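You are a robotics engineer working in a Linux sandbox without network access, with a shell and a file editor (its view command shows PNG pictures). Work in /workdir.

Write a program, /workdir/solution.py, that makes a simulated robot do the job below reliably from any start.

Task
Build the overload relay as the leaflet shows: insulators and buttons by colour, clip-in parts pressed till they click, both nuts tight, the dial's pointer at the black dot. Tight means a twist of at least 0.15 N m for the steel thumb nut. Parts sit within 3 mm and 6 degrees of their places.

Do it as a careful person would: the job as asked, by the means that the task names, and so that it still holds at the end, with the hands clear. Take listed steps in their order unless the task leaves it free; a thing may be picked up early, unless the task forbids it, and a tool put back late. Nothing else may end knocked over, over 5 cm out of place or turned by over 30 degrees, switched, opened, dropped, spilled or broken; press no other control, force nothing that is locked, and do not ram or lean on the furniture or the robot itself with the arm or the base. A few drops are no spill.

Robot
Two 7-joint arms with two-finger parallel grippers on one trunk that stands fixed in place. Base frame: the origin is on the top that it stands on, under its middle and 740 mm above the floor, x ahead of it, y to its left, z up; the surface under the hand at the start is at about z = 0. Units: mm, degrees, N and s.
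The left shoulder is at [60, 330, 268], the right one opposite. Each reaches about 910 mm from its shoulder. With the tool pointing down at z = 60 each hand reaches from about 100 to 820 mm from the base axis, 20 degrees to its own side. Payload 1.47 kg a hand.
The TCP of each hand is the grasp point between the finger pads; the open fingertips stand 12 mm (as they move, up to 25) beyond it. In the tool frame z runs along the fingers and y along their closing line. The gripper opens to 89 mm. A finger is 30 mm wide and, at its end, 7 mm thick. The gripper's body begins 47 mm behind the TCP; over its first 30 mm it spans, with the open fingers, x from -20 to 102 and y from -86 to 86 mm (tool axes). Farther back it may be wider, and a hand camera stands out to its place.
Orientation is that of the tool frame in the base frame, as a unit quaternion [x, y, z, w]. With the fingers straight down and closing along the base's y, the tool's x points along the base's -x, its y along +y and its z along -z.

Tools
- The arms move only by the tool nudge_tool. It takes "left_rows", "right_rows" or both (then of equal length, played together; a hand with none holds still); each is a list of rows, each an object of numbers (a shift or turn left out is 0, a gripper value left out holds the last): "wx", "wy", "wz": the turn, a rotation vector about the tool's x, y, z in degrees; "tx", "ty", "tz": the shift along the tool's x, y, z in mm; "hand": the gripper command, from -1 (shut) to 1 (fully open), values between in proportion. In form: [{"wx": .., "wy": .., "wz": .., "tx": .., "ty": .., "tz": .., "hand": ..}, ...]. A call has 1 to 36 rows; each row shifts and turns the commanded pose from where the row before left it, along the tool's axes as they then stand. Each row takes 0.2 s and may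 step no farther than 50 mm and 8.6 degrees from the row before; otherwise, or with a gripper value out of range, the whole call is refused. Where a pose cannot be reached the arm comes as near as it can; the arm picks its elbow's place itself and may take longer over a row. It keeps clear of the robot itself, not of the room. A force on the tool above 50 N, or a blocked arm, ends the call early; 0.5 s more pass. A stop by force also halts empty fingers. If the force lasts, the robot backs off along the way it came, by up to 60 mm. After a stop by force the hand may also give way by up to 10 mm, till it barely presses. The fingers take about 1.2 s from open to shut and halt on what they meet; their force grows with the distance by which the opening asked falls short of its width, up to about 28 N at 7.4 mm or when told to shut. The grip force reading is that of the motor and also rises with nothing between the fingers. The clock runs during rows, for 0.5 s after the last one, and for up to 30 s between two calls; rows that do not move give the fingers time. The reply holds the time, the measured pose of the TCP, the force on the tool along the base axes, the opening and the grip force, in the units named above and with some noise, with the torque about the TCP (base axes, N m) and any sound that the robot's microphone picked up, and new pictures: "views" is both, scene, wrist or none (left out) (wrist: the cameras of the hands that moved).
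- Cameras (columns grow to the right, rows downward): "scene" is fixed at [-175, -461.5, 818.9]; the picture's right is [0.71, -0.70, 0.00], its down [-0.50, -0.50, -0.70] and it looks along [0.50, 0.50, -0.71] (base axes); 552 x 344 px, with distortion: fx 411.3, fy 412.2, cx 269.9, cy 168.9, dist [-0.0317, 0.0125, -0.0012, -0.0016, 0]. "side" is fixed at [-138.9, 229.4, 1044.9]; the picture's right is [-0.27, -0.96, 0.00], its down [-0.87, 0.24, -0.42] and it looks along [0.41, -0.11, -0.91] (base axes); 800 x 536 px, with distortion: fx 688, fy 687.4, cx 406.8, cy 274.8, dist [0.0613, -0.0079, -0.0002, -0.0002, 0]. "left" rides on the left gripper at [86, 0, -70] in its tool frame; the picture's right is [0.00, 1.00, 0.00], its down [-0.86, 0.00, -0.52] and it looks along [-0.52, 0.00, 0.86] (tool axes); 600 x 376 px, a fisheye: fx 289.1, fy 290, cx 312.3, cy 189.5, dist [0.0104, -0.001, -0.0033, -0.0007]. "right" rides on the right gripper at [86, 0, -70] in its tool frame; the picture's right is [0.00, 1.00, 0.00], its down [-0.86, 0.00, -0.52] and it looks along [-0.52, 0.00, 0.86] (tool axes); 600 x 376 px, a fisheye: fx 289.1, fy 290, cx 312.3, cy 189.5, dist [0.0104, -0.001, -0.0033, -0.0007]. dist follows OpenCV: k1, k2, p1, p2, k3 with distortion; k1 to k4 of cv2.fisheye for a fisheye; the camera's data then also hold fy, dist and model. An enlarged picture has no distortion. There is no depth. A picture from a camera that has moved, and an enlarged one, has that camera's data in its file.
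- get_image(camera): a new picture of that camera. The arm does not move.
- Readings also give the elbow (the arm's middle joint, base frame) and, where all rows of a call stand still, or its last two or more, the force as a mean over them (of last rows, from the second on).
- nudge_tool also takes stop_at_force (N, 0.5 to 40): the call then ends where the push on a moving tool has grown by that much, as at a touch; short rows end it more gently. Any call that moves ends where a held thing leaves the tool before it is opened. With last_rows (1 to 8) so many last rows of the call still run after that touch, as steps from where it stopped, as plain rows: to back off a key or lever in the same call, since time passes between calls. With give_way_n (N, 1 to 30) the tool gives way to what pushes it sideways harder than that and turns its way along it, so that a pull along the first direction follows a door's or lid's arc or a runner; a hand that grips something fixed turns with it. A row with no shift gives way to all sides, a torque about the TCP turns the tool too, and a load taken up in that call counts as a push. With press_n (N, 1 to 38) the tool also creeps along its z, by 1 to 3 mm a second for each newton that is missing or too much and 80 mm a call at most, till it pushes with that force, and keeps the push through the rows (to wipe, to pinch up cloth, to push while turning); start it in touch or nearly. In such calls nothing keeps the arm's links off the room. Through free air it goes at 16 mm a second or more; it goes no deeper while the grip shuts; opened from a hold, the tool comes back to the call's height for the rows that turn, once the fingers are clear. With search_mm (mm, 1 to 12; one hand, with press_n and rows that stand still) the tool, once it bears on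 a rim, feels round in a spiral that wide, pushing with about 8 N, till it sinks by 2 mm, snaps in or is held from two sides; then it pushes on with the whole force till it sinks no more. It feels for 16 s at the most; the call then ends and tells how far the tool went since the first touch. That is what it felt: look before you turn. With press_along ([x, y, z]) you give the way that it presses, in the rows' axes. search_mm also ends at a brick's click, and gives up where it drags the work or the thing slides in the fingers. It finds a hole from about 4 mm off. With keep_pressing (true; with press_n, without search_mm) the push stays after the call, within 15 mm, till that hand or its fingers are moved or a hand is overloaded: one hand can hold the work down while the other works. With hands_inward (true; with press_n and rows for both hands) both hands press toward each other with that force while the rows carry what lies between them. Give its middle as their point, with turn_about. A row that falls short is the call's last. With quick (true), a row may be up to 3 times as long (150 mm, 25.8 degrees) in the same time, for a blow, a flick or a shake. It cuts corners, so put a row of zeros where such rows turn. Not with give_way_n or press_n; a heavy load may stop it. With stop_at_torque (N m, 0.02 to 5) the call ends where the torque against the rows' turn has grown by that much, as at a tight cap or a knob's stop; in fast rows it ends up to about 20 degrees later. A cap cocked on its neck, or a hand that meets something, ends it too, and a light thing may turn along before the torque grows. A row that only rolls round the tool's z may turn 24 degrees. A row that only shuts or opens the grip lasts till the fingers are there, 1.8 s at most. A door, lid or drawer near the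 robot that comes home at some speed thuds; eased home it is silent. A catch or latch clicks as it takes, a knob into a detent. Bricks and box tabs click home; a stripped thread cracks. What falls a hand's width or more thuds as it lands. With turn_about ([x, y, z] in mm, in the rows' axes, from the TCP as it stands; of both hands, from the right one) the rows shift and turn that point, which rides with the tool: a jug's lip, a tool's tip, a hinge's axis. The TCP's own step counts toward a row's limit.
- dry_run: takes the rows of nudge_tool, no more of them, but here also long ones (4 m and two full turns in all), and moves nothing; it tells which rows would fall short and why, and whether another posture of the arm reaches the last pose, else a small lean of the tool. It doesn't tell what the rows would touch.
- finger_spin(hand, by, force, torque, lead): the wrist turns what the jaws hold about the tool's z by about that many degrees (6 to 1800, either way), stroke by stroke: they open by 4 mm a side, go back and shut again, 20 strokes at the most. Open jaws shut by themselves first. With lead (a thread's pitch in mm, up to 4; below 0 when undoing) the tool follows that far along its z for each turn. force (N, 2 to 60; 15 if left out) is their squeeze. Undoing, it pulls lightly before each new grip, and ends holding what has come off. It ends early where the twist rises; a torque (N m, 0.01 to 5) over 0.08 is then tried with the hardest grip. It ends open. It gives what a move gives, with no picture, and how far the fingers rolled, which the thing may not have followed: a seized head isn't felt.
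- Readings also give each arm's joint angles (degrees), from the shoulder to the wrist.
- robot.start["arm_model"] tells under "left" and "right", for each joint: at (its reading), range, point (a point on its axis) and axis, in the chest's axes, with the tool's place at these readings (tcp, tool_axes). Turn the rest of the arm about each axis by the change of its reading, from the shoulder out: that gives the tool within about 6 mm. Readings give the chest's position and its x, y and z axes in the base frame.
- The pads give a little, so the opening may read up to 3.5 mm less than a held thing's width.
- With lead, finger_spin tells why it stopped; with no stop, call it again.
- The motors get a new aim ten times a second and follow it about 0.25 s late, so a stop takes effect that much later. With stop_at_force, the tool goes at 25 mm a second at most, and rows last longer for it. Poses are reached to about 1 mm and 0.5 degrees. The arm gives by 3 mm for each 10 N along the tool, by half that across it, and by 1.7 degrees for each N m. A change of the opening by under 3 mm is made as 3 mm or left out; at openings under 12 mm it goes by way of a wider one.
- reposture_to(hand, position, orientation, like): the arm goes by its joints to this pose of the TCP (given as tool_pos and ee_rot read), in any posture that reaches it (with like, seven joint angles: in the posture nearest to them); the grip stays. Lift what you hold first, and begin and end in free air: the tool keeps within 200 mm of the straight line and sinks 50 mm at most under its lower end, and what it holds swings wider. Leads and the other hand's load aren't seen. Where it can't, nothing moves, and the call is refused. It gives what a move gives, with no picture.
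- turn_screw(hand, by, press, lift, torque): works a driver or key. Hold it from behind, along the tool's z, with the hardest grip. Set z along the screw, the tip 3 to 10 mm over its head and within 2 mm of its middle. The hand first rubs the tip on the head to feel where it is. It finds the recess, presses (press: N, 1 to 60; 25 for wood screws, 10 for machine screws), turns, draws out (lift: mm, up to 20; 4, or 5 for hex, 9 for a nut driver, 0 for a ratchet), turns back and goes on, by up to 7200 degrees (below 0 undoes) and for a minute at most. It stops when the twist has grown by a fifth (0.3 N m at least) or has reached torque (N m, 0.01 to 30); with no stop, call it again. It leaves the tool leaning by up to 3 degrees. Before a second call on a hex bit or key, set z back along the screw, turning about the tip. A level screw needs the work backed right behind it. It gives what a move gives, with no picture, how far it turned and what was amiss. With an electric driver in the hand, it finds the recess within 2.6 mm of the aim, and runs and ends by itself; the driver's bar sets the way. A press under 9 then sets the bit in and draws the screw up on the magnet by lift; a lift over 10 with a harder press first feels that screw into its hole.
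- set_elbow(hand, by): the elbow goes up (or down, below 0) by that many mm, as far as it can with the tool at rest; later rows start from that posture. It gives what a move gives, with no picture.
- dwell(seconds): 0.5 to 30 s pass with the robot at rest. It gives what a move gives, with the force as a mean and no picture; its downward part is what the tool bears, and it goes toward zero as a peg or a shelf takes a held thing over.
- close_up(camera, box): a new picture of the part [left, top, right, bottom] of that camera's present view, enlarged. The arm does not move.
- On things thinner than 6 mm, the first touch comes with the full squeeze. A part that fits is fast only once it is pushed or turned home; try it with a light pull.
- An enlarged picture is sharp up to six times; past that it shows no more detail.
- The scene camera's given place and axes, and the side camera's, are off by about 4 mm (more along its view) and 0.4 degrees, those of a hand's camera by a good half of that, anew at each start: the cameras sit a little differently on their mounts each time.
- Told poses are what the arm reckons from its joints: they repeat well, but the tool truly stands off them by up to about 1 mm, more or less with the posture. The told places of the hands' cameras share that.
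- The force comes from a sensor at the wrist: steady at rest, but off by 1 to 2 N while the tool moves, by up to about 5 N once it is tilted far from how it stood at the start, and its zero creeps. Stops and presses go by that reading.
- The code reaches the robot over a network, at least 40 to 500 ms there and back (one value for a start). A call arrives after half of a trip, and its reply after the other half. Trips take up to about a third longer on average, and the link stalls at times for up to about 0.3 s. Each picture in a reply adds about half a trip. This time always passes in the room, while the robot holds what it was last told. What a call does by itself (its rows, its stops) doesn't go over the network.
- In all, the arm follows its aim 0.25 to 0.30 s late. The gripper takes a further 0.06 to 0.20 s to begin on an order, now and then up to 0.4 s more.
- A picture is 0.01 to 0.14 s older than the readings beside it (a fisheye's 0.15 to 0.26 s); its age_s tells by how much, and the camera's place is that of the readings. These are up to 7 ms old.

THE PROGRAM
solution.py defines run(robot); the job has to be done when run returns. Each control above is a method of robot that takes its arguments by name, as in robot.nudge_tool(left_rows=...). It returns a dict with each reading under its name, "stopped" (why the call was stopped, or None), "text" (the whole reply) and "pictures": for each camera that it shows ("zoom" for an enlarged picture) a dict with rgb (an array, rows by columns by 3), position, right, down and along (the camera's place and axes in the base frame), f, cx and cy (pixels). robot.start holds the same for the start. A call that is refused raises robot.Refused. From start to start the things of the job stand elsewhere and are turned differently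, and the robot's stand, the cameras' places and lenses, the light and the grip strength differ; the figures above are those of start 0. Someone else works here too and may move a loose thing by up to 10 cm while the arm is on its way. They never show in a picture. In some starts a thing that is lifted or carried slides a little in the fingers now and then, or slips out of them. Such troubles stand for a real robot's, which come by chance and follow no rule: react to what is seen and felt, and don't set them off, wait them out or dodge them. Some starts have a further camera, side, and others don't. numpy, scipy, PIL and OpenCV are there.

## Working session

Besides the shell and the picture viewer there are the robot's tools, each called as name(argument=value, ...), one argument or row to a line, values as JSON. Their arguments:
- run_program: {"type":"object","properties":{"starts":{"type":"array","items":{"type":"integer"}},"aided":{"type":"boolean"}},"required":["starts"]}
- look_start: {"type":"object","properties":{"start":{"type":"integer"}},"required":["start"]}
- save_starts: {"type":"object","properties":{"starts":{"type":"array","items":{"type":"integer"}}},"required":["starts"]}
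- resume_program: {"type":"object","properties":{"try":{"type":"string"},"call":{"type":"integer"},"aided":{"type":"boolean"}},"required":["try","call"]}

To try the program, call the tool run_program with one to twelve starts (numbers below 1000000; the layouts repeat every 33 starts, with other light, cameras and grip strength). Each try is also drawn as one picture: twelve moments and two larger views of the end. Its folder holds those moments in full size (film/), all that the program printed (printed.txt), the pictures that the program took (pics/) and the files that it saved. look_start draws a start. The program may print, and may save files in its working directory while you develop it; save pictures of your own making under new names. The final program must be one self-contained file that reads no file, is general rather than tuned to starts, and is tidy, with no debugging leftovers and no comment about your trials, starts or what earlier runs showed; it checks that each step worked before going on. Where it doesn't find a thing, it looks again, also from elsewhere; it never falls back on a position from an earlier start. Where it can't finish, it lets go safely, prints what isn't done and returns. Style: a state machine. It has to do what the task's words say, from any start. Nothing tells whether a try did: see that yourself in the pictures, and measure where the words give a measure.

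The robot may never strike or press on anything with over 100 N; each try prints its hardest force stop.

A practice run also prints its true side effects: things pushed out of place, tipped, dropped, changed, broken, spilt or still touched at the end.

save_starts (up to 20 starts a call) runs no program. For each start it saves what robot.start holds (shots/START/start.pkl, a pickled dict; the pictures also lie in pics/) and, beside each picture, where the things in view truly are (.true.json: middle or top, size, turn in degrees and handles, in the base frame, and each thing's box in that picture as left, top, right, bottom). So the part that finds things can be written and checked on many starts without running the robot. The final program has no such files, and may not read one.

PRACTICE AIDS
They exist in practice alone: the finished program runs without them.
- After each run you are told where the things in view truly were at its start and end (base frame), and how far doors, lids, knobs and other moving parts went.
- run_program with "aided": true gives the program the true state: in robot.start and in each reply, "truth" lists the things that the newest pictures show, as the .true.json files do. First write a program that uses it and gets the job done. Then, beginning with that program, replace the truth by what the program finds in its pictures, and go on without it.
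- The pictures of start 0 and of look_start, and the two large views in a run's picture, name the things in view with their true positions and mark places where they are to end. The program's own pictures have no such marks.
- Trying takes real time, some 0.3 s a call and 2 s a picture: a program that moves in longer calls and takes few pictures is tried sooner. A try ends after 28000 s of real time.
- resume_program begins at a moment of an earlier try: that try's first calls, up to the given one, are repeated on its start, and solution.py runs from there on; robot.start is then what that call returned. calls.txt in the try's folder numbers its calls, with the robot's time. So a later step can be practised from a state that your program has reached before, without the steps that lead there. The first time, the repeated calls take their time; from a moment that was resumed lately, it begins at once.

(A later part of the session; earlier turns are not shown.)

```bash
cd /workdir && cat src/s5_find.py src/s6_arm.py src/s7_plan.py
```

```text
# ---------------------------------------------------------------------------------------
# Finding the fixture and the leaflet, and calibrating the hand cameras
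# ---------------------------------------------------------------------------------------

CREAM = (1.03, 1.0, 0.87)
REDNESS = {"table": 70, "cream": 190, "black": 35, "grey": 125, "red": 150, "yellow": 165, "blue": 45}


class Ortho:
    """What a picture shows of a level square, as if seen from straight above."""

    def __init__(self, view, middle, half, cell):
        self.view, self.cell = view, cell
        count = 2 * int(half / cell) + 1
        self.origin = np.asarray(middle, float) - (count // 2 * cell, count // 2 * cell, 0)
        self.points = self.grid((0, 0), (count, count))
        pixels = view.project(self.points).astype(np.float32)
        blur = max(0.4 * cell * view.focal[0] / np.linalg.norm(middle - view.eye), 0.6)
        self.rgb = cv2.remap(cv2.GaussianBlur(view.rgb.astype(np.float32), (0, 0), blur), pixels, None, cv2.INTER_LINEAR)
        self.seen = view.inside(pixels, 1)

    def grid(self, low, high):
        rows, columns = np.mgrid[low[0]:high[0], low[1]:high[1]]
        return self.origin + self.cell * np.stack([rows, columns, 0 * rows], -1)

    def drawing(self, shape, pose, border=0):
        """Which solid of a shape each cell round it shows, and the first of these cells."""
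        rays = apply(pose, shape.corners) - self.view.eye
        shadow = self.view.eye + rays * (self.origin[2] - self.view.eye[2]) / rays[:, 2:]
        cells = (shadow - self.origin)[:, :2] / self.cell
        low, high = np.floor(cells.min(0)).astype(int) - border, np.ceil(cells.max(0)).astype(int) + border + 1
        back = inverse(pose)
        hit = shape.first_hit(apply(back, self.view.eye), apply(back, self.grid(low, high).reshape(-1, 3)))
        return hit.reshape(high - low), low

    def best_place(self, scores, low, pose):
        """The highest score of a drawing slid over the square, and the pose that goes with it."""
        cell = np.unravel_index(scores.argmax(), scores.shape)
        return scores[cell], shift(*(cell - low) * self.cell) @ pose


def spot_fixture(view, guess, half, cell, turns):
    """Where round a guess the picture is most like the fixture, and how like it (0 to 1)."""
    ortho = Ortho(view, guess[:3, 3], half, cell)
    tone = np.sqrt(np.where(ortho.seen, ortho.rgb[..., 0], REDNESS["table"]))
    tones = np.sqrt(np.array([REDNESS[s.colour] for s in FIXTURE.solids] + [REDNESS["table"]], np.float32))
    found = []
    for angle in turns:
        pose = guess @ turn(z=angle)
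        hit, low = ortho.drawing(FIXTURE, pose, 2)
        near = cv2.dilate((hit >= 0).astype(np.float32), np.ones((5, 5)))
        drawn = cv2.GaussianBlur(tones[hit], (0, 0), 0.7)
        drawn = (drawn - np.average(drawn, weights=near)) * near
        total, squares, product = (cv2.matchTemplate(a, b, cv2.TM_CCORR)
                                   for a, b in ((tone, near), (tone ** 2, near), (tone, drawn)))
        scatter = np.sqrt(np.maximum(squares - total ** 2 / near.sum(), near.sum()))
        found.append(ortho.best_place(product / scatter / np.linalg.norm(drawn), low, pose))
    return max(found, key=lambda item: item[0])


def fit_pose(views, shape, pose, spread, reaches, blockers=()):
    """The pose at which a shape's edges lie on those of the pictures, and the share that do."""
    pivot = shift(*shape.centre)

    def moved(change):
        return pose @ pivot @ step(spread @ change) @ inverse(pivot)

    change = np.zeros(spread.shape[1])
    for reach in reaches:
        matches = [Match(view, shape, moved(change), blockers, reach) for view in views]
        change = robust_solve(lambda x: np.concatenate([m.misfit(moved(x)) for m in matches]), change, matches)
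    return moved(change), agreement(views, shape, moved(change), blockers)


def best_fit(views, shape, guesses, spread, blockers=()):
    """The best of the fits from several guesses; the first alone will do if it is beyond doubt."""
    fits = []
    for guess in guesses:
        fits += [fit_pose(views, shape, guess, spread, (reach, 1.2, 0.7, 0.4), blockers) for reach in (3, 1.5)]
        if max(share for _, share in fits[:2]) > 0.8:
            break
    best_fit.count = len(fits) // 2  #D
    return max(fits, key=lambda fit: fit[1] - apart(fit[0], guesses[0])[0] / 100)


def agreement(views, shape, pose, blockers=()):
    """The share of a shape's visible edge points at which the pictures do have an edge."""
    matches = [Match(view, shape, pose, blockers, 0.8) for view in views]
    hits = np.concatenate([m.trust * (np.abs(m.offsets) < max(0.3 * m.scale, 0.8)) for m in matches])
    return hits.sum() / max(len(hits), 12)


def level_spread(pose, sideways, upward, tilt, swivel):
    """How far a pose may be off, for a thing whose height and tilt are better known than the rest."""
    return np.kron(np.eye(2), pose[:3, :3].T) @ np.diag([sideways, sideways, upward, tilt, tilt, swivel])


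def locate_fixture(view, guess):
    """The fixture's pose in an enlarged picture of it, and the share of its edges that are there."""
    _, pose = spot_fixture(view, guess, 360, 3.0, np.arange(-4, 5, 2))
    pose, _ = fit_pose([view], FIXTURE, pose, level_spread(pose, 8, 8, 0.05, 3), (6, 5, 4, 3))
    return fit_pose([view], FIXTURE, pose, level_spread(pose, 8, 8, 0.5, 3), (2, 1.2, 0.8, 0.8))


def calibrate(views, poses):
    """A camera mount's error and the fixture's true pose, from where each picture puts it."""
    spread = np.array([3, 3, 4, 0.3, 0.3, 0.3, 20, 20, 20, 0.1, 0.1, 5])
    level = shift(*poses[0][:3, 3]) @ turn(z=heading(poses[0][:, 0]))

    def misfit(change):
        mount, move = np.split(spread * change, 2)
        errors = [inverse(level @ step(move)) @ view.corrected(mount) @ inverse(view.camera) @ pose
                  for view, pose in zip(views, poses)]
        return np.concatenate([change] + [np.r_[error[:3, 3] / 0.3, turn_of(error) / 0.06] for error in errors])

    mount, move = np.split(spread * least_squares(misfit, np.zeros(12), loss="soft_l1", f_scale=2).x, 2)
    return mount, level @ step(move)


def white_of(views, poses):
    """The colour that white has in a camera's pictures, from the fixture's cream plate."""
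    rim = [(u, v, 10) for u in (-82, 82) for v in range(-50, 51, 10)] + [(u, -69, 10) for u in range(-70, 71, 10)]
    pixels = [np.clip(view.project(apply(pose, rim)), 0, view.size - 1).astype(int) for view, pose in zip(views, poses)]
    colours = np.concatenate([view.rgb[at[:, 1], at[:, 0]] for view, at in zip(views, pixels)]) + 1.0
    return np.median(colours / colours[:, 1:2], 0) / CREAM


def find_leaflet(views, bench):
    """The pose of the leaflet's foot: where a sheet's rim is pale and what lies round it is not."""
    along = np.linspace(0.05, 0.95, 10)
    rim = np.array([(420 * s - 210, y, 0) for s in along for y in (0, 300)]
                   + [(x, 300 * s, 0) for s in along for x in (-210, 210)])
    outward = np.array([-Y, Y] * 10 + [-X, X] * 10)
    probes = apply(LEAFLET_LEAN, np.array([rim - 9 * outward, rim + 9 * outward]))
    feet = np.array([bench @ shift(u, v) @ turn(z=yaw) for u in range(-180, 181, 12)
                     for v in range(110, 271, 10) for yaw in np.arange(-17.5, 18, 2.5)])
    points = np.einsum("nij,abj->nabi", feet[:, :3, :3], probes) + feet[:, None, None, :3, 3]
    score = np.zeros(len(feet))
    for view in views:
        pale = np.log(cv2.GaussianBlur(view.rgb.min(2), (0, 0), 1.0) + 8.0)
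        pixels = view.project(points)
        columns, rows = np.moveaxis(np.clip(np.round(pixels), 0, view.size - 1).astype(int), -1, 0)
        contrast = pale[rows[:, 0], columns[:, 0]] - pale[rows[:, 1], columns[:, 1]]
        score += (np.clip(contrast / 0.4, -1, 1) * view.inside(pixels).all(1)).mean(1)
    return feet[score.argmax()], score.max() / len(views)


# ---------------------------------------------------------------------------------------
# The arms: kinematics and the balls that stand for their links
# ---------------------------------------------------------------------------------------

# Link, then centre and radius; of the right arm from its shoulder, with all joints at zero.
LINK_BALLS = np.array([
    (0, 0, 0, -215, 50), (0, 0, 0, -150, 48), (1, 0, 0, -88, 50), (1, 0, 0, -10, 54),
    (2, 0, 70, -5, 48), (2, 0, 85, 50, 38), (2, 0, 68, 108, 50), (2, 0, 5, 112, 52), (2, 3, 0, 185, 45),
    (3, 20, 0, 245, 44), (3, 52, 20, 293, 44),
    (4, 52, -25, 293, 46), (4, 55, -66, 297, 43), (4, 15, -80, 337, 36), (4, -27, -60, 377, 46),
    (4, -27, -5, 382, 48), (4, -24, 0, 440, 44),
    (5, -24, 0, 480, 42), (5, -25, -35, 530, 34), (5, -25, -72, 580, 30), (5, -25, -58, 636, 44),
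    (6, -25, 5, 638, 50), (6, -62, 0, 636, 48), (6, -100, 0, 632, 46), (6, -100, 0, 690, 44)], float)


class Arm:
    def __init__(self, hand, start):
        model = start["arm_model"][hand]
        chest = shift(*start["chest position"])
        chest[:3, :3] = np.array(start["chest axes"]).T
        self.low, self.high = np.array(model["range"], float).T
        self.points = apply(chest, model["point"])
        self.axes = unit(np.array(model["axis"]) @ chest[:3, :3].T)
        tool = shift(*model["tcp"])
        tool[:3, :3] = Rotation.from_matrix(np.array(model["tool_axes"]).T).as_matrix()
        to_zero = self.links(-np.array([model["at"]]))[0]
        self.tool_at_zero = to_zero[7] @ chest @ tool
        self.points = np.array([apply(t, p) for t, p in zip(to_zero, self.points)])
        self.axes = np.array([t[:3, :3] @ a for t, a in zip(to_zero, self.axes)])
        self.shoulder = self.points[0]
        self.ball_link = LINK_BALLS[:, 0].astype(int)
        self.ball_centre = self.shoulder + LINK_BALLS[:, 1:4] * (1, -1 if hand == "left" else 1, 1)

    def links(self, postures):
        """For rows of joint angles: how the base and each of the seven links have moved."""
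        angle = np.radians(postures)[..., None, None]
        skew = np.cross(np.eye(3), self.axes[:, None])
        joints = np.tile(np.eye(4), (len(postures), 8, 1, 1))
        joints[:, 1:, :3, :3] += np.sin(angle) * skew + (1 - np.cos(angle)) * (skew @ skew)
        joints[:, 1:, :3, 3] = self.points - (joints[:, 1:, :3, :3] @ self.points[..., None])[..., 0]
        for k in range(2, 8):
            joints[:, k] = joints[:, k - 1] @ joints[:, k]
        return joints

    def tools(self, postures):
        return self.links(postures)[:, 7] @ self.tool_at_zero

    def balls(self, postures):
        links = self.links(postures)[:, self.ball_link]
        centres = (links[..., :3, :3] @ self.ball_centre[..., None])[..., 0] + links[..., :3, 3]
        return np.concatenate([centres, np.broadcast_to(LINK_BALLS[:, 4:], (*centres.shape[:2], 1))], -1)

    def alike(self, first, second):
        return np.abs(self.balls(first[None]) - self.balls(second[None])).max() < 35

    def solve(self, goals, seeds, settle=0.0, rounds=40):
        """Postures for tool poses, and which of them reach; settle draws the elbow upright."""
        postures = np.array(seeds, float)
        for count in range(rounds):
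            links = self.links(postures)
            tools = links[:, 7] @ self.tool_at_zero
            offset = (goals[..., :3, 3] - tools[:, :3, 3]) / 300
            twist = Rotation.from_matrix(goals[..., :3, :3] @ tools[:, :3, :3].transpose(0, 2, 1)).as_rotvec()
            error = np.concatenate([offset, twist], 1)
            axes = (links[:, :7, :3, :3] @ self.axes[..., None])[..., 0]
            points = (links[:, :7, :3, :3] @ self.points[..., None])[..., 0] + links[:, :7, :3, 3]
            slope = np.concatenate([np.cross(axes, tools[:, None, :3, 3] - points) / 300, axes], 2).transpose(0, 2, 1)
            wish = np.zeros_like(postures)
            if settle and count < rounds - 6:
                wish[:, 2] = -settle * postures[:, 2]
                wish += 0.5 * (np.clip(postures, self.low + 20, self.high - 20) - postures)
                wish = np.radians(wish)
            rest = error[..., None] - slope @ wish[..., None]
            gram = slope @ slope.transpose(0, 2, 1) + (1e-4 + 0.02 * dots(error, error))[:, None, None] * np.eye(6)
            change = np.degrees(wish + (slope.transpose(0, 2, 1) @ np.linalg.solve(gram, rest))[..., 0])
            change *= np.minimum(1, 35 / np.maximum(np.abs(change).max(1, keepdims=True), 1e-9))
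            postures += change
            if settle:
                postures[:, ::2] = wrap(postures[:, ::2])
                postures[:, 1::2] = np.clip(postures, self.low + 2, self.high - 2)[:, 1::2]
        within = np.all((postures > self.low + 1) & (postures < self.high - 1), 1)
        return postures, within & (np.linalg.norm(error, axis=1) < 2e-3)


# ---------------------------------------------------------------------------------------
# The world as the robot knows it, and ways through it
# ---------------------------------------------------------------------------------------

TRAVEL_MARGIN, TRAVEL_FLOOR = 14.0, 30.0
LENS = np.array([86.0, 0.0, -70.0])
DRAWN_IN, HELD_UP = np.array([0.0, -52, 0, 136, 0, 96, 0]), np.array([0.0, 6, 0, 112, 0, 95, 0])


class Trouble(Exception):
    """A step did not work out."""


class OutOfReach(Trouble):
    """No posture or way was found for a step; nothing has moved."""


class World:
    def __init__(self, arms):
        self.bench = None
        feet = [shift(*arm.shoulder[:2]) for arm in arms.values()]
        self.robot_plates = [(ARM_PLATE, foot) for foot in feet]
        self.robot_posts = [(MAST_FOOT, np.eye(4)), (MAST, MAST_AT)] + [(ARM_FOOT, foot) for foot in feet]
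        self.keep_out = np.array([(*foot[:2, 3], z, radius) for foot in feet for z, radius in ((65, 84), (150, 68))])
        self.stands, self.leaflet, self.things = [], [], []

    def plates(self):
        return self.stands + self.robot_plates

    def fittings(self):
        return self.plates() + self.robot_posts + self.leaflet

    def bodies(self, but=None):
        return self.fittings() + [(thing.shape, thing.pose) for thing in self.things if thing is not but]

    def loose(self, kind=None):
        return [thing for thing in self.things if not thing.is_fitted and kind in (None, thing.kind)]

    def levels(self, point, radius):
        """The heights at which something may rest within a radius of a point."""
        levels = [self.bench[2, 3]]
        for shape, pose in self.stands:
            plate = shape.solids[0]
            outside = np.max(np.abs(apply(inverse(pose), point)[:2]) - plate.half[:2])
            if outside < -radius:
                return np.array([pose[2, 3] + 2 * plate.half[2]])
            if outside < radius:
                levels.append(pose[2, 3] + 2 * plate.half[2])
        return np.array(levels)

    def clearance(self, balls, but=None, floor=0.0):
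        """How far each group of balls is from all that stands still, and from a floor over the table."""
        centres, radii = balls[..., :3], balls[..., 3]
        free = centres[..., 2] - radii
        if self.bench is not None:
            local = apply(inverse(self.bench), centres)
            neighbours = np.maximum(TABLE_HIGH[0] + 40 - np.abs(local[..., 0]), local[..., 2] - 320)
            free = np.min([local[..., 2] - floor, TABLE_HIGH[1] - local[..., 1], neighbours], 0) - radii
        for shape, pose in self.bodies(but):
            offset = centres - apply(pose, shape.centre)
            near = dots(offset, offset) < (shape.reach + radii + 50) ** 2
            if near.any():
                distance = shape.distance(apply(inverse(pose), centres[near])) - radii[near]
                free[near] = np.minimum(free[near], distance - shape.leeway)
        return np.minimum((free - 0.12 * (radii - 3)).min(-1), 50)


def carry_balls(poses, balls):
    """The balls of the tool frame, at each of several tool poses."""
    centres = np.einsum("nij,kj->nki", poses[:, :3, :3], balls[:, :3]) + poses[:, None, :3, 3]
    return np.concatenate([centres, np.broadcast_to(balls[:, 3:], (*centres.shape[:2], 1))], -1)


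def ball_gap(first, second):
    """The least gap between two groups of balls."""
    a, b = first[..., :3], second[..., :3]
    square = dots(a, a)[..., None] + dots(b, b)[..., None, :] - 2 * a @ np.swapaxes(b, -1, -2)
    return (np.sqrt(np.maximum(square, 0)) - first[..., 3, None] - second[..., None, :, 3]).min((-1, -2))


def swollen(balls):
    """The balls with more room round the large ones, which follow the robot's shape less closely."""
    return np.concatenate([balls[..., :3], 1.25 * balls[..., 3:] - 0.75], -1)


def behind_balls(eye, points, balls):
    rays, offsets = points - eye, balls[:, :3] - eye
    along = np.clip(rays @ offsets.T / dots(rays, rays)[:, None], 0, 1)
    square = dots(offsets, offsets) - 2 * along * (rays @ offsets.T) + along ** 2 * dots(rays, rays)[:, None]
    return (square < (balls[:, 3] + 8) ** 2).any(1)


def behind_bodies(eye, points, bodies):
    hidden = np.zeros(len(points), bool)
    for shape, pose in bodies:
        hidden |= shape.hides(apply(inverse(pose), eye), apply(inverse(pose), points), 0.7 + shape.leeway)
    return hidden


class Planner:
    """Postures and paths of one arm, with a given opening and load, while the other one rests."""

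    SEEDS = np.array([(0, 0, 0, 110, 0, 70, 0), (0, 10, 0, 100, 90, 80, 0), (0, 10, 0, 100, -90, 80, 0),
                      (0, 30, 0, 70, 0, 140, 0), (0, 10, 0, 130, 0, -20, 0), (0, 20, 0, 90, 160, -60, 0),
                      (0, 20, 0, 90, -160, -60, 0)], float)

    def __init__(self, arm, world, other_balls, load_balls, but=None):
        self.arm, self.world, self.other, self.load, self.but = arm, world, other_balls, load_balls, but

    def clearance(self, postures, floor=TRAVEL_FLOOR):
        links = self.arm.balls(postures)
        hand = carry_balls(self.arm.tools(postures), self.load)
        link = self.arm.ball_link
        moving = np.concatenate([links[:, link >= 2], hand], 1)
        over_shoulder = np.linalg.norm(links[:, link == 6][:, 0, :2] - self.arm.shoulder[:2], axis=1)
        return np.min([self.world.clearance(moving, self.but, floor), ball_gap(swollen(moving), swollen(self.other)),
                       ball_gap(hand, self.world.keep_out), ball_gap(hand, links[:, link <= 4]) - 8,
                       ball_gap(hand, links[:, link == 5]) + 5, over_shoulder - 75,
                       3 * (ball_gap(links[:, link >= 5], links[:, link <= 2]) - 28)], 0)

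    def strain(self, postures):
        """How awkward postures are: near joint limits, stretched, or with the elbow swung out."""
        room = np.minimum(postures - self.arm.low, self.arm.high - postures)
        return ((np.maximum(1 - room / 25, 0) ** 2).sum(-1) * 3 + np.maximum(1 - postures[..., 3] / 55, 0) * 4
                + np.abs(postures[..., 2]) / 90 + np.abs(postures[..., 4]) / 250
                + np.maximum(1 - np.abs(postures[..., 5]) / 25, 0))

    def blindness(self, posture, points):
        """The share of some points that the hand's camera can't see in a posture."""
        eye = apply(self.arm.tools(posture[None])[0], LENS)
        balls = np.concatenate([self.arm.balls(posture[None])[0], self.other[self.other[:, 3] > 12]])
        return np.mean(behind_balls(eye, points, balls) | behind_bodies(eye, points, self.world.bodies(self.but)))

    def postures(self, goals):
        """Postures that reach tool poses, and the number of the pose that each one reaches."""
        which = np.repeat(np.arange(len(goals)), len(self.SEEDS))
        seeds = np.tile(self.SEEDS, (len(goals), 1))
        wrist = goals[which, :3, 3] - 240 * goals[which, :3, 2] - self.arm.shoulder
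        seeds[:, 0] = heading(wrist.T) * self.arm.axes[0, 2]
        tools = self.arm.tools(seeds)
        roll = np.arctan2(dots(tools[:, :3, 1], goals[which, :3, 0]), dots(tools[:, :3, 0], goals[which, :3, 0]))
        seeds[:, 6] = np.degrees(roll) * self.arm.axes[6, 2]
        postures, reached = self.arm.solve(goals[which], seeds, settle=0.3, rounds=30)
        _, distinct = np.unique(np.c_[which, np.round(postures / 20)][reached], axis=0, return_index=True)
        return postures[reached][distinct], which[reached][distinct]

    def approach(self, tracks, costs, margin=0.3):
        """The best of several straight tracks of tool poses, each from its innermost pose outward.

        Gives its number, its cost and the posture in free air, over its outer end, to enter it from.
        """
        tracks = np.asarray(tracks)
        hand = carry_balls(tracks.reshape(-1, 4, 4), self.load).reshape(len(tracks), -1, 4)
        clear = np.flatnonzero(np.minimum(self.world.clearance(hand, self.but), ball_gap(hand, self.world.keep_out)) > margin)
        if not len(clear):
            return None
        postures, which = self.postures(tracks[clear, 0])
        which = clear[which]
        cost = np.asarray(costs, float)[which]
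        worst = np.zeros(len(which))
        best = None
        stages = [(k, 0) for k in range(tracks.shape[1])] + [(-1, rise) for rise in range(25, 200, 25)]
        for count, (k, rise) in enumerate(stages):
            if not len(which):
                break
            moved, reached = self.arm.solve(shift(z=rise) @ tracks[which, k], postures, rounds=6)
            is_outside = count >= tracks.shape[1] - 1
            free = self.clearance(moved, TRAVEL_FLOOR * is_outside)
            worst = np.maximum(worst, self.strain(moved))
            keep = reached & (free > margin) & (np.abs(moved - postures).max(1) < 35)
            if is_outside:
                done = keep & (free > TRAVEL_MARGIN + 4)
                total = np.where(done, cost + worst + rise / 150, np.inf)
                if done.any() and (best is None or total.min() < best[1]):
                    best = which[total.argmin()], total.min(), moved[total.argmin()]
                keep &= ~done
            postures, which, cost, worst = moved[keep], which[keep], cost[keep], worst[keep]
        return best

    def way_out(self, posture):
        """The move of the tool, backward or upward, that brings it from a posture into free air."""
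        tool = self.arm.tools(posture[None])[0]
        ways = np.array([(tool @ shift(z=-way), shift(z=way) @ tool) for way in range(0, 161, 20)])
        postures, worst, best = np.array([posture] * 2), np.full(2, np.inf), (-np.inf, tool)
        for goals in ways:
            postures, reached = self.arm.solve(goals, postures, rounds=6)
            worst = np.minimum(worst, np.where(reached, self.clearance(postures, 0), -np.inf))
            for merit, goal in zip(np.minimum(self.clearance(postures), TRAVEL_MARGIN) + 10 * worst, goals):
                if merit > best[0] + 1:
                    best = merit, goal
        return inverse(tool) @ best[1]

    def is_free(self, start, end, margin):
        count = int(np.abs(end - start) @ (1, 1, 1, 1, 0.6, 0.6, 0.3) / 2.5) + 2
        postures = np.linspace(start, end, count + 1)[1:]
        return all(self.clearance(part).min() > margin for part in (postures[count // 2 % 6::6], postures))

    def path(self, start, end):
        """Postures from which straight moves of the joints lead to the end."""
        at_start, at_end = self.clearance(np.array([start, end]))
        if at_end < TRAVEL_MARGIN / 2:
            raise OutOfReach("there is no room for the arm")
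        margin = min(TRAVEL_MARGIN, at_start - 2, at_end - 2)
        if self.is_free(start, end, margin):
            return [end]
        trees = [[[start]], [[end]]]
        for posture in self.stopovers(np.array([start, end])):
            joined = []
            for tree in trees:
                for way in sorted(tree, key=lambda way: np.abs(way[-1] - posture).sum())[:3]:
                    if self.is_free(way[-1], posture, margin):
                        tree.append(way + [posture])
                        joined.append(tree[-1])
                        break
            if len(joined) == 2:
                return self.shortened(joined[0] + joined[1][-2::-1], margin)
        raise OutOfReach("no free way for the arm")

    def stopovers(self, ends):
        """Free postures to go by: the ends lifted, then the arm drawn in, then random ones."""
        rises = np.array([shift(z=rise) for rise in (30, 70, 130, 220)])
        goals = (rises[:, None] @ self.arm.tools(ends)).reshape(-1, 4, 4)
        lifted, reached = self.arm.solve(goals, np.tile(ends, (len(rises), 1)), rounds=12)
        random = np.random.default_rng(1)
        between_ends = ends[0] + random.uniform(size=(300, 7)) * (ends[1] - ends[0])
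        drawn_in = np.concatenate([ends, between_ends[:100]]) * (1, 0, 0, 0, 0, 0, 1) + DRAWN_IN
        drawn_in[2:] += random.normal(size=(100, 7)) * (25, 15, 0, 15, 10, 20, 50)
        anywhere = between_ends + random.normal(size=(300, 7)) * (30, 25, 10, 25, 25, 30, 30) - (0, 15, 0, 15, 0, 0, 0)
        postures = np.clip(np.concatenate([lifted[reached], drawn_in, anywhere]), self.arm.low + 3, self.arm.high - 3)
        return postures[self.clearance(postures) > TRAVEL_MARGIN + 4]

    def shortened(self, way, margin):
        kept, here = [], 0
        while here < len(way) - 1:
            here = next(k for k in range(len(way) - 1, here, -1)
                        if k == here + 1 or self.is_free(way[here], way[k], margin))
            kept.append(way[here])
        return kept


def looking_poses(target, distance, slants, sight=24.0):
    """Tool poses whose camera sees a point, from all round; sight is its angle off the tool's z."""
    lens = shift(z=-distance) @ turn(y=sight) @ shift(*-LENS)
    return np.array([shift(*target) @ turn(z=yaw) @ POINTING_DOWN @ turn(y=-slant) @ lens
                     for slant in slants for yaw in range(0, 360, 20)])
```

```bash
cd /workdir && cat src/s8_rig.py src/s9_sight.py
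```

```text
# ---------------------------------------------------------------------------------------
# The robot: readings, moves and pictures
# ---------------------------------------------------------------------------------------

WIDEST = 88.8


def other_hand(hand):
    return HANDS[hand == "left"]


def row_of(move):
    return dict(zip(("tx", "ty", "tz", "wx", "wy", "wz"), map(float, (*move[:3, 3], *turn_of(move)))))


def grip_row(gap):
    return {"hand": float(np.clip(2 * gap / WIDEST - 1, -1, 1))}


class Rig:
    def __init__(self, robot):
        self.robot, self.reading = robot, robot.start
        self.arms = {hand: Arm(hand, robot.start) for hand in HANDS}
        self.world = World(self.arms)
        self.lenses = {hand: View(robot.start["pictures"][hand], self.tool(hand)) for hand in HANDS}
        self.mounts = {hand: np.zeros(6) for hand in HANDS}
        self.whites = {hand: np.ones(3) for hand in HANDS}
        self.rests = {hand: self.posture(hand) for hand in HANDS}
        self.loads = dict.fromkeys(HANDS)
        self.is_still, self.has_clicked = True, False

    def tool(self, hand):
        pose = shift(*self.reading[f"{hand}_tool_pos"])
        pose[:3, :3] = Rotation.from_quat(self.reading[f"{hand}_ee_rot"]).as_matrix()
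        return pose

    def posture(self, hand):
        return np.array(self.reading[f"{hand}_joint angles"])

    def gap(self, hand):
        return self.reading[f"{hand}_finger_gap"]

    def force(self, hand):  #D
        return np.array(self.reading[f"{hand}_force"])  #D
#D
    def twist(self, hand):
        """The torque against a turn about the tool's z."""
        return -self.tool(hand)[:3, 2] @ self.reading[f"{hand}_torque"]

    def call(self, control, **arguments):
        try:
            self.reading = getattr(self.robot, control)(**arguments)
        except self.robot.Refused as refusal:
            raise OutOfReach(f"{control} was refused: {refusal}") from refusal
        self.is_still = control == "dwell"
        self.has_clicked |= any(sound in str(self.reading.get("heard")) for sound in ("snap", "click"))
        return self.reading

    def pause(self, seconds=0.5):
        self.call("dwell", seconds=seconds)

    def play(self, hand, rows, **options):
        """Plays rows; tells why they were stopped, if they were."""
        for first in range(0, len(rows), 36):
            if self.call("nudge_tool", **{f"{hand}_rows": rows[first:first + 36]}, **options)["stopped"]:
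                break
        return self.reading["stopped"]

    def rows_to(self, hand, goal, pace):
        here = self.tool(hand)
        distance, angle = apart(here, goal)
        poses = [between(here, goal, s) for s in np.linspace(0, 1, int(max(distance / pace, angle / 6)) + 2)]
        return [row_of(inverse(a) @ b) for a, b in zip(poses, poses[1:])]

    def move(self, hand, goal, pace, **options):
        """Moves the tool in a straight line; tells whether it met something.

        After a press the arm's aim lies deeper than the tool, so a second go may be needed.
        """
        for _ in range(2):
            if self.play(hand, self.rows_to(hand, goal, pace), **options):
                return True
            if max(apart(self.tool(hand), goal)) < 3:
                return False
        raise Trouble(f"the {hand} hand fell short")

    def glide(self, hand, goal, pace=20.0):
        if self.move(hand, goal, pace):
            raise Trouble(f"the {hand} hand was stopped on its way")

    def touch(self, hand, goal, force=6.0):
        return self.move(hand, goal, 3.0, stop_at_force=force)

    def feel_way(self, hand, goal):
        """Goes slowly where nothing should be in the way."""
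        if self.touch(hand, goal) and apart(self.tool(hand), goal)[0] > 2.5:
            raise Trouble(f"the {hand} hand met something on its way")

    def grip(self, hand, gap):
        self.play(hand, [grip_row(gap)])

    def balls(self, hand, posture):
        arm = self.arms[hand]
        return np.concatenate([arm.balls(posture[None])[0],
                               carry_balls(arm.tools(posture[None]), hand_balls(self.gap(hand)))[0]])

    def planner(self, hand, gap=None, load=None, but=None, beside=None):
        """load: a shape and its pose in the tool frame; but: a thing that is no obstacle;
        beside: the postures of the other arm, if it is not to rest."""
        other = other_hand(hand)
        balls = hand_balls(self.gap(hand) if gap is None else gap)
        if load is not None:
            balls = np.concatenate([balls, carry_balls(load[1][None], load[0].balls())[0]])
        other_balls = np.concatenate([self.balls(other, posture) for posture in beside or [self.rests[other]]])
        return Planner(self.arms[hand], self.world, other_balls, balls, but)

    def make_room(self, point):
        """Chooses how each arm rests: swivelled outward, clear of the other arm reaching for a point."""
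        swivels = np.arange(-170, 61, 5)
        postures = np.concatenate([shape + np.outer(swivels, np.eye(7)[0]) for shape in (DRAWN_IN, HELD_UP)])
        for hand, arm in self.arms.items():
            elbow = (0.7 * self.arms[other_hand(hand)].shoulder + 0.3 * point)[:2]
            reaching = np.concatenate([np.linspace((*point[:2], 120, 0), (*point[:2], 400, 0), 6),
                                       np.linspace((*point[:2], 300, 0), (*elbow, 480, 20), 10)])
            free = Planner(arm, self.world, self.world.keep_out * (1, 1, 1, 0), hand_balls(WIDEST)).clearance(postures)
            room = ball_gap(arm.balls(postures)[:, arm.ball_link >= 2], reaching)
            costs = (20 * np.maximum(26 - free, 0) - 2 * np.minimum(room, 140) + 2 * np.maximum(postures[:, 0] + 40, 0)
                     + np.abs(postures[:, 0] + 65) / 10 + np.abs(postures - self.rests[hand]).max(1) / 12)
            self.rests[hand] = postures[costs.argmin()]

    def travel(self, hand, posture, opening=None):
        """Sends an arm to a posture, to stand there with an opening, and the other arm to rest."""
        other = other_hand(hand)
        going, resting = (hand, posture, opening), (other, self.rests[other], None)
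        for order in ((resting, going), (going, resting), ((hand, self.rests[hand], None), resting, going)):
            with contextlib.suppress(OutOfReach):
                for move in order:
                    self.swing_open(*move)
                return
        raise OutOfReach(f"there is no free way for the {hand} arm")

    def swing_open(self, hand, posture, opening):
        if opening is not None and opening < self.gap(hand) - 1:
            self.withdraw(hand)
            self.grip(hand, opening)
        self.swing(hand, posture)
        if opening is not None and opening > self.gap(hand) + 1:
            self.grip(hand, opening)

    def present_planner(self, hand):
        return self.planner(hand, load=self.loads[hand], beside=[self.posture(other_hand(hand))])

    def withdraw(self, hand):
        move = self.present_planner(hand).way_out(self.posture(hand))
        if np.linalg.norm(move[:3, 3]) > 1:
            self.glide(hand, self.tool(hand) @ move, 10)

    def swing(self, hand, goal):
        arm = self.arms[hand]
        for _ in range(3):
            distance, angle = apart(*arm.tools(np.array([self.posture(hand), goal])))
            if distance < 3 and angle < 1.5 and arm.alike(self.posture(hand), goal):
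                return
            self.withdraw(hand)
            way = [self.posture(hand)] + self.present_planner(hand).path(self.posture(hand), goal)
            if all(self.follow(hand, *leg) for leg in zip(way, way[1:])):
                return
        raise Trouble(f"the {hand} arm did not get where it was sent")

    def follow(self, hand, start, end):
        """Moves by the joints, in stretches as long as the robot takes; tells if it kept to the line."""
        line = np.linspace(start, end, int(np.abs(end - start).max() / 15) + 2)
        while len(line) > 1:
            reached = next((k for k in range(len(line) - 1, 0, -1) if self.reposture(hand, line[0], line[k])), None)
            if reached is None:
                raise OutOfReach(f"the {hand} arm refuses its way")
            line = line[reached:]
            if not self.arms[hand].alike(self.posture(hand), line[0]):
                return False
        return True

    def reposture(self, hand, start, end):
        """Tries one stretch, if the tool neither strays on it nor has the wrist flip in one go."""
        tools = self.arms[hand].tools(np.linspace(start, end, 13))
        places = tools[:, :3, 3]
        bow = np.linalg.norm(places - np.linspace(places[0], places[-1], 13), axis=1).max()
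        if bow > 110 or places[:, 2].min() < min(places[0, 2], places[-1, 2]) - 25 or abs(end[4] - start[4]) > 60:
            return False
        try:
            self.call("reposture_to", hand=hand, position=places[-1].tolist(), like=end.tolist(),
                      orientation=Rotation.from_matrix(tools[-1, :3, :3]).as_quat().tolist())
        except OutOfReach:
            return False
        if self.reading["stopped"]:
            raise Trouble(f"the {hand} arm was stopped on its way")
        return True

    def snap(self, hand, target=None, width=None):
        """An enlarged picture of a hand's camera: about that many mm round a point, or all that it sees."""
        if not self.is_still:
            self.pause()
        lens, tool = self.lenses[hand], self.tool(hand)
        corners = [0, 0, *lens.size]
        if target is not None:
            camera = tool @ inverse(lens.tool) @ lens.corrected(self.mounts[hand])
            half = np.clip(lens.focal[0] * np.arctan(width / 2 / np.linalg.norm(target - camera[:3, 3])), 30, 180)
            middle = np.clip(lens.project(target, camera), half, lens.size - half)
            corners = [*(middle - half), *(middle + half)]
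        picture = self.robot.close_up(camera=hand, box=np.round(corners).astype(int).tolist())["pictures"]["zoom"]
        view = View(picture, tool, self.mounts[hand])
        view.white = self.whites[hand]
        view.hands = in_sight(view, [(hand_shape(self.gap(side)), self.tool(side)) for side in HANDS])
        view.arm_balls = np.concatenate([self.arms[side].balls(self.posture(side)[None])[0] for side in HANDS])
        return view

    def best_outlook(self, planners, poses, costs, points=None):
        """The hand and the posture that suit best to see some points from one of the tool poses."""
        options = []
        for hand, planner in planners.items():
            postures, which = planner.postures(poses)
            if not len(which):
                continue
            cost = costs[which] + planner.strain(postures) + np.abs(postures - self.posture(hand)).max(1) / 200
            free = planner.clearance(postures) > TRAVEL_MARGIN + 8
            for k in np.flatnonzero(free)[np.argsort(cost[free])]:
                if all(cost[k] < option[0] for option in options):
                    blindness = 0 if points is None else planner.blindness(postures[k], points)
                    options.append((cost[k] + 8 * blindness, hand, postures[k]))
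        if not options:
            raise OutOfReach("no hand can look from there")
        return min(options, key=lambda option: option[0])[1:]


# ---------------------------------------------------------------------------------------
# Finding loose parts: edges that nothing known explains are matched with the parts' outlines
# ---------------------------------------------------------------------------------------

COARSE = 4
BEARINGS = 12
FAIR_MERIT, GOOD_MERIT = 0.5, 0.7


def tints(rgb, white):
    """For each colour name: which pixels could be of it."""
    red, green, blue = np.moveaxis(np.log((rgb + 4.0) / white), -1, 0)
    warm, cold = red - green, blue - green
    plain = (np.abs(warm) < 0.16) & (np.abs(cold + 0.04) < 0.18)
    golden = (cold < -0.35) & (warm < 0.4)
    return {"red": (warm > 0.5) & (warm + cold > 0.3), "rust": warm > 0.4,
            "copper": (warm > 0.12) & (cold < -0.12), "blue": (cold > 0.3) & (warm < -0.2),
            "yellow": golden, "brass": golden, "white": plain, "grey": plain}


def disc(radius):
    return cv2.getStructuringElement(cv2.MORPH_ELLIPSE, (2 * int(np.ceil(radius)) + 1,) * 2)


def edges_of(image, least):
    """The pixels on edges, and twice the angle of the edges' normals."""
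    across, down = (cv2.Sobel(image, cv2.CV_32F, *order, scale=125) for order in ((1, 0), (0, 1)))
    least = max(least, 3.0 * float(np.median(np.hypot(across, down)[::4, ::4].max(2))))
    edges = cv2.Canny(across.astype(np.int16), down.astype(np.int16), least, 2 * least, L2gradient=True) > 0
    return edges, np.arctan2(2 * dots(across, down), dots(across, across) - dots(down, down))


def in_front(view, bodies, point, radius):
    """Those bodies that may hide something within a radius of a point."""
    ray = point - view.eye
    offsets = np.array([apply(pose, shape.centre) for shape, pose in bodies]) - view.eye
    aside = np.linalg.norm(offsets - np.clip(offsets @ ray / (ray @ ray), 0, 1)[:, None] * ray, axis=1)
    return [body for body, distance in zip(bodies, aside) if distance < body[0].reach + radius]


def in_sight(view, bodies):
    """Those bodies that may show in a picture."""
    corners = view.rays(np.array([(0, 0), (1, 0), (1, 1), (0, 1)]) * view.size)
    inward = unit(np.cross(corners, np.roll(corners, -1, 0)))
    return [(shape, pose) for shape, pose in bodies
            if np.all(inward @ (apply(pose, shape.centre) - view.eye) > -shape.reach)]


def colour_fit(view, shape, pose, blockers):
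    """How well a picture has a shape's colours where they belong, and the share of it that is in sight."""
    corners = view.project(apply(pose, shape.corners))
    pixels = np.stack(np.meshgrid(*np.linspace(corners.min(0), corners.max(0), 56).T), -1).reshape(-1, 2)
    points = view.eye + unit(view.rays(pixels)) * np.linalg.norm(apply(pose, shape.centre) - view.eye)
    hit = shape.first_hit(apply(inverse(pose), view.eye), apply(inverse(pose), points))
    seen = (hit >= 0) & view.inside(pixels)
    seen[seen] = ~view.hidden(points[seen], blockers)
    if seen.sum() < 20:
        return 0.0, 0.0
    names = np.array([s.colour for s in shape.solids])[hit[seen]]
    columns, rows = np.round(pixels[seen]).astype(int).T
    rgb = view.tone[rows, columns] ** 2 - 12
    fitting = dict(tints(rgb, view.white), black=rgb.max(1) < 0.65 * np.percentile(rgb.max(1), 70))
    shares = [fits[names == name].mean() for name, fits in fitting.items() if np.sum(names == name) > 8]
    return np.prod(shares) ** (1 / max(len(shares), 1)), seen.sum() / np.sum(hit >= 0)


class Patch:
    """A group of edges that nothing known explains."""

    def __init__(self, search, mask):
        pixels = np.argwhere(mask & search.unexplained)[:, ::-1]
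        self.mask, self.middle, self.half = mask, (pixels.min(0) + pixels.max(0)) / 2, np.ptp(pixels, axis=0) / 2
        self.extent = 2 * np.linalg.norm(self.half) / search.scale
        self.spot = search.view.on_level(self.middle, search.height)
        self.is_line = min(cv2.minAreaRect(pixels.astype(np.float32))[1]) < 2 * search.scale


class Search:
    """The search of one picture for loose parts."""

    def __init__(self, view, world):
        self.view, self.world, self.height = view, world, world.bench[2, 3] + 10
        self.scale = view.scale_at(view.on_level(view.size / 2, self.height))
        smooth = cv2.GaussianBlur(view.tone, (0, 0), 0.7)
        edges, bearing = edges_of(smooth, 70)
        self.nearness = np.array([
            cv2.distanceTransform(np.uint8(~(edges & (np.cos(bearing - 2 * np.pi * k / BEARINGS) > 0.72))), cv2.DIST_L2, 3)
            for k in range(BEARINGS)])
        self.tints = tints(smooth ** 2 - 12, view.white)
        without_shadows = smooth - 0.8 * smooth.mean(2, keepdims=True)
        self.unexplained = edges_of(without_shadows, 70)[0] & self.bare()

    def bare(self):
        """The pixels that should show the bare table, or the bare top of a plate."""
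        view, bench = self.view, self.world.bench
        pixels = np.stack(np.meshgrid(*[np.arange(COARSE // 2, n, COARSE) for n in view.size]), -1)
        rays = view.rays(pixels.reshape(-1, 2))
        depth = (bench[2, 3] - view.eye[2]) / np.minimum(rays[:, 2], -1e-3)
        spots = apply(inverse(bench), view.eye + rays * depth[:, None])[:, :2]
        ground = np.all((spots > TABLE_LOW) & (spots < TABLE_HIGH), 1).astype(int)
        plates = [shape.solids[0] for shape, _ in self.world.plates()]
        for shape, pose in in_sight(view, self.world.bodies() + view.hands):
            eye, local = apply(inverse(pose), view.eye), rays @ pose[:3, :3]
            for solid in shape.solids:
                entry = solid.entry(eye, local, -shape.leeway)
                nearer = entry < depth
                depth[nearer] = entry[nearer]
                on_top = eye[2] + local[nearer, 2] * entry[nearer] > solid.centre[2] + solid.half[2] - 0.1
                ground[nearer] = 2 * on_top * (solid in plates)
        ground[behind_balls(view.eye, view.eye + rays * depth[:, None], view.arm_balls)] = 0
        ground = ground.reshape(pixels.shape[:2])
        bare = sum(cv2.erode(np.uint8(ground == k), disc(2.5 * self.scale / COARSE)) for k in (1, 2))
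        return cv2.resize(bare, tuple(view.size), interpolation=cv2.INTER_NEAREST) > 0

    def patches(self):
        """Gives patch after patch, the largest first, leaving out what is found meanwhile."""
        known = list(self.world.things)
        while self.unexplained.any():
            _, labels = cv2.connectedComponents(cv2.dilate(np.uint8(self.unexplained), disc(3 * self.scale)))
            sizes = np.bincount(labels[self.unexplained])
            if sizes.max() < 14 * self.scale:
                return
            patch = Patch(self, labels == sizes.argmax())
            if not patch.is_line:
                yield patch
            covered = np.zeros(labels.shape, np.uint8)
            for thing in self.world.things:
                if thing not in known:
                    known.append(thing)
                    pixels = self.view.project(apply(thing.pose, thing.shape.point))
                    cv2.fillConvexPoly(covered, cv2.convexHull(np.int32(pixels)), 1)
            covered = cv2.dilate(covered, disc(3 * self.scale)) > 0
            explained = np.sum(covered & patch.mask & self.unexplained) > 5 * self.scale
            self.unexplained &= ~covered if explained else ~(covered | patch.mask)

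    def explain(self, patch):
        """The part that accounts best for a patch, if any does."""
        guesses = []
        for kind in KINDS.values():
            if patch.extent > 0.55 * kind.shape.reach and np.sum(self.tints[kind.tint] & patch.mask) > 8 * self.scale ** 2:
                for level, attitudes in itertools.product(self.world.levels(patch.spot, patch.extent / 2 + 8), kind.attitudes):
                    tried = [self.slide(kind.shape, attitude, level, patch) for attitude in attitudes]
                    guesses += [(*guess, kind) for guess in sorted(tried, key=lambda guess: -guess[0])[:2]]
        things = [examine(self.view, self.world, kind, pose)
                  for score, pose, kind in sorted(guesses, key=lambda guess: -guess[0])[:10] if score > 0.55]
        return max(filter(self.is_credible, things), key=lambda thing: thing.weight, default=None)

    def is_credible(self, thing):
        supported = np.any(np.abs(self.world.levels(thing.centre, 3) - thing.shape.lowest(thing.pose)) < 3)
        return thing.merit > FAIR_MERIT and supported and all(
            shape.distance(apply(inverse(pose), thing.centre)) > 0.5 for shape, pose in self.world.bodies())

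    def slide(self, shape, attitude, level, patch):
        """How well a shape's outline meets the edges of a patch at best, and where."""
        view, scale = self.view, self.scale
        pose = shift(z=level - shape.lowest(attitude)) @ attitude
        centre = apply(pose, shape.centre)
        pose = shift(*(view.on_level(patch.middle, centre[2]) - centre)) @ pose
        _, _, pixels, normals = view.edges(shape, pose, most=150)
        stride = scale * (0.7 + shape.reach / 40)
        room = np.abs(patch.half - np.ptp(pixels, axis=0) / 2) + (0.3 * min(shape.reach, 40) + 2) * scale
        moves = np.stack(np.meshgrid(*[np.arange(-r, r + 1, stride) for r in room]), -1).reshape(-1, 2)
        moves = np.round(moves + patch.middle - (pixels.min(0) + pixels.max(0)) / 2).astype(np.int32)
        columns, rows = np.clip(np.round(pixels).astype(np.int32)[:, None] + moves, 0, view.size - 1).T
        bearings = np.round(np.arctan2(normals[:, 1], normals[:, 0]) * BEARINGS / np.pi).astype(int) % BEARINGS
        scores = np.maximum(1 - self.nearness[bearings, rows, columns] / (2.2 * stride), 0).mean(1)
        move = view.on_level(patch.middle + moves[scores.argmax()], centre[2]) - view.on_level(patch.middle, centre[2])
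        return (scores.max() - 0.2) * shape.reach ** 0.25, shift(*move) @ pose


def examine(view, world, kind, pose, but=None):
    """A part at rest near a pose, fitted to a picture, with a merit that tells how well it fits."""
    shape = kind.shape
    blockers = in_front(view, world.bodies(but), apply(pose, shape.centre), shape.reach + 5)
    fitted, share = fit_pose([view], shape, pose, level_spread(pose, 3, 0.4, 0.7, 8), (2.5, 1.5, 0.9, 0.6), blockers)
    colour, in_view = colour_fit(view, shape, fitted, blockers)
    examine.debug = share, colour, in_view  #D
    return Thing(kind, fitted, share * min(colour / 0.65, 1) * min(in_view / 0.7, 1))
```

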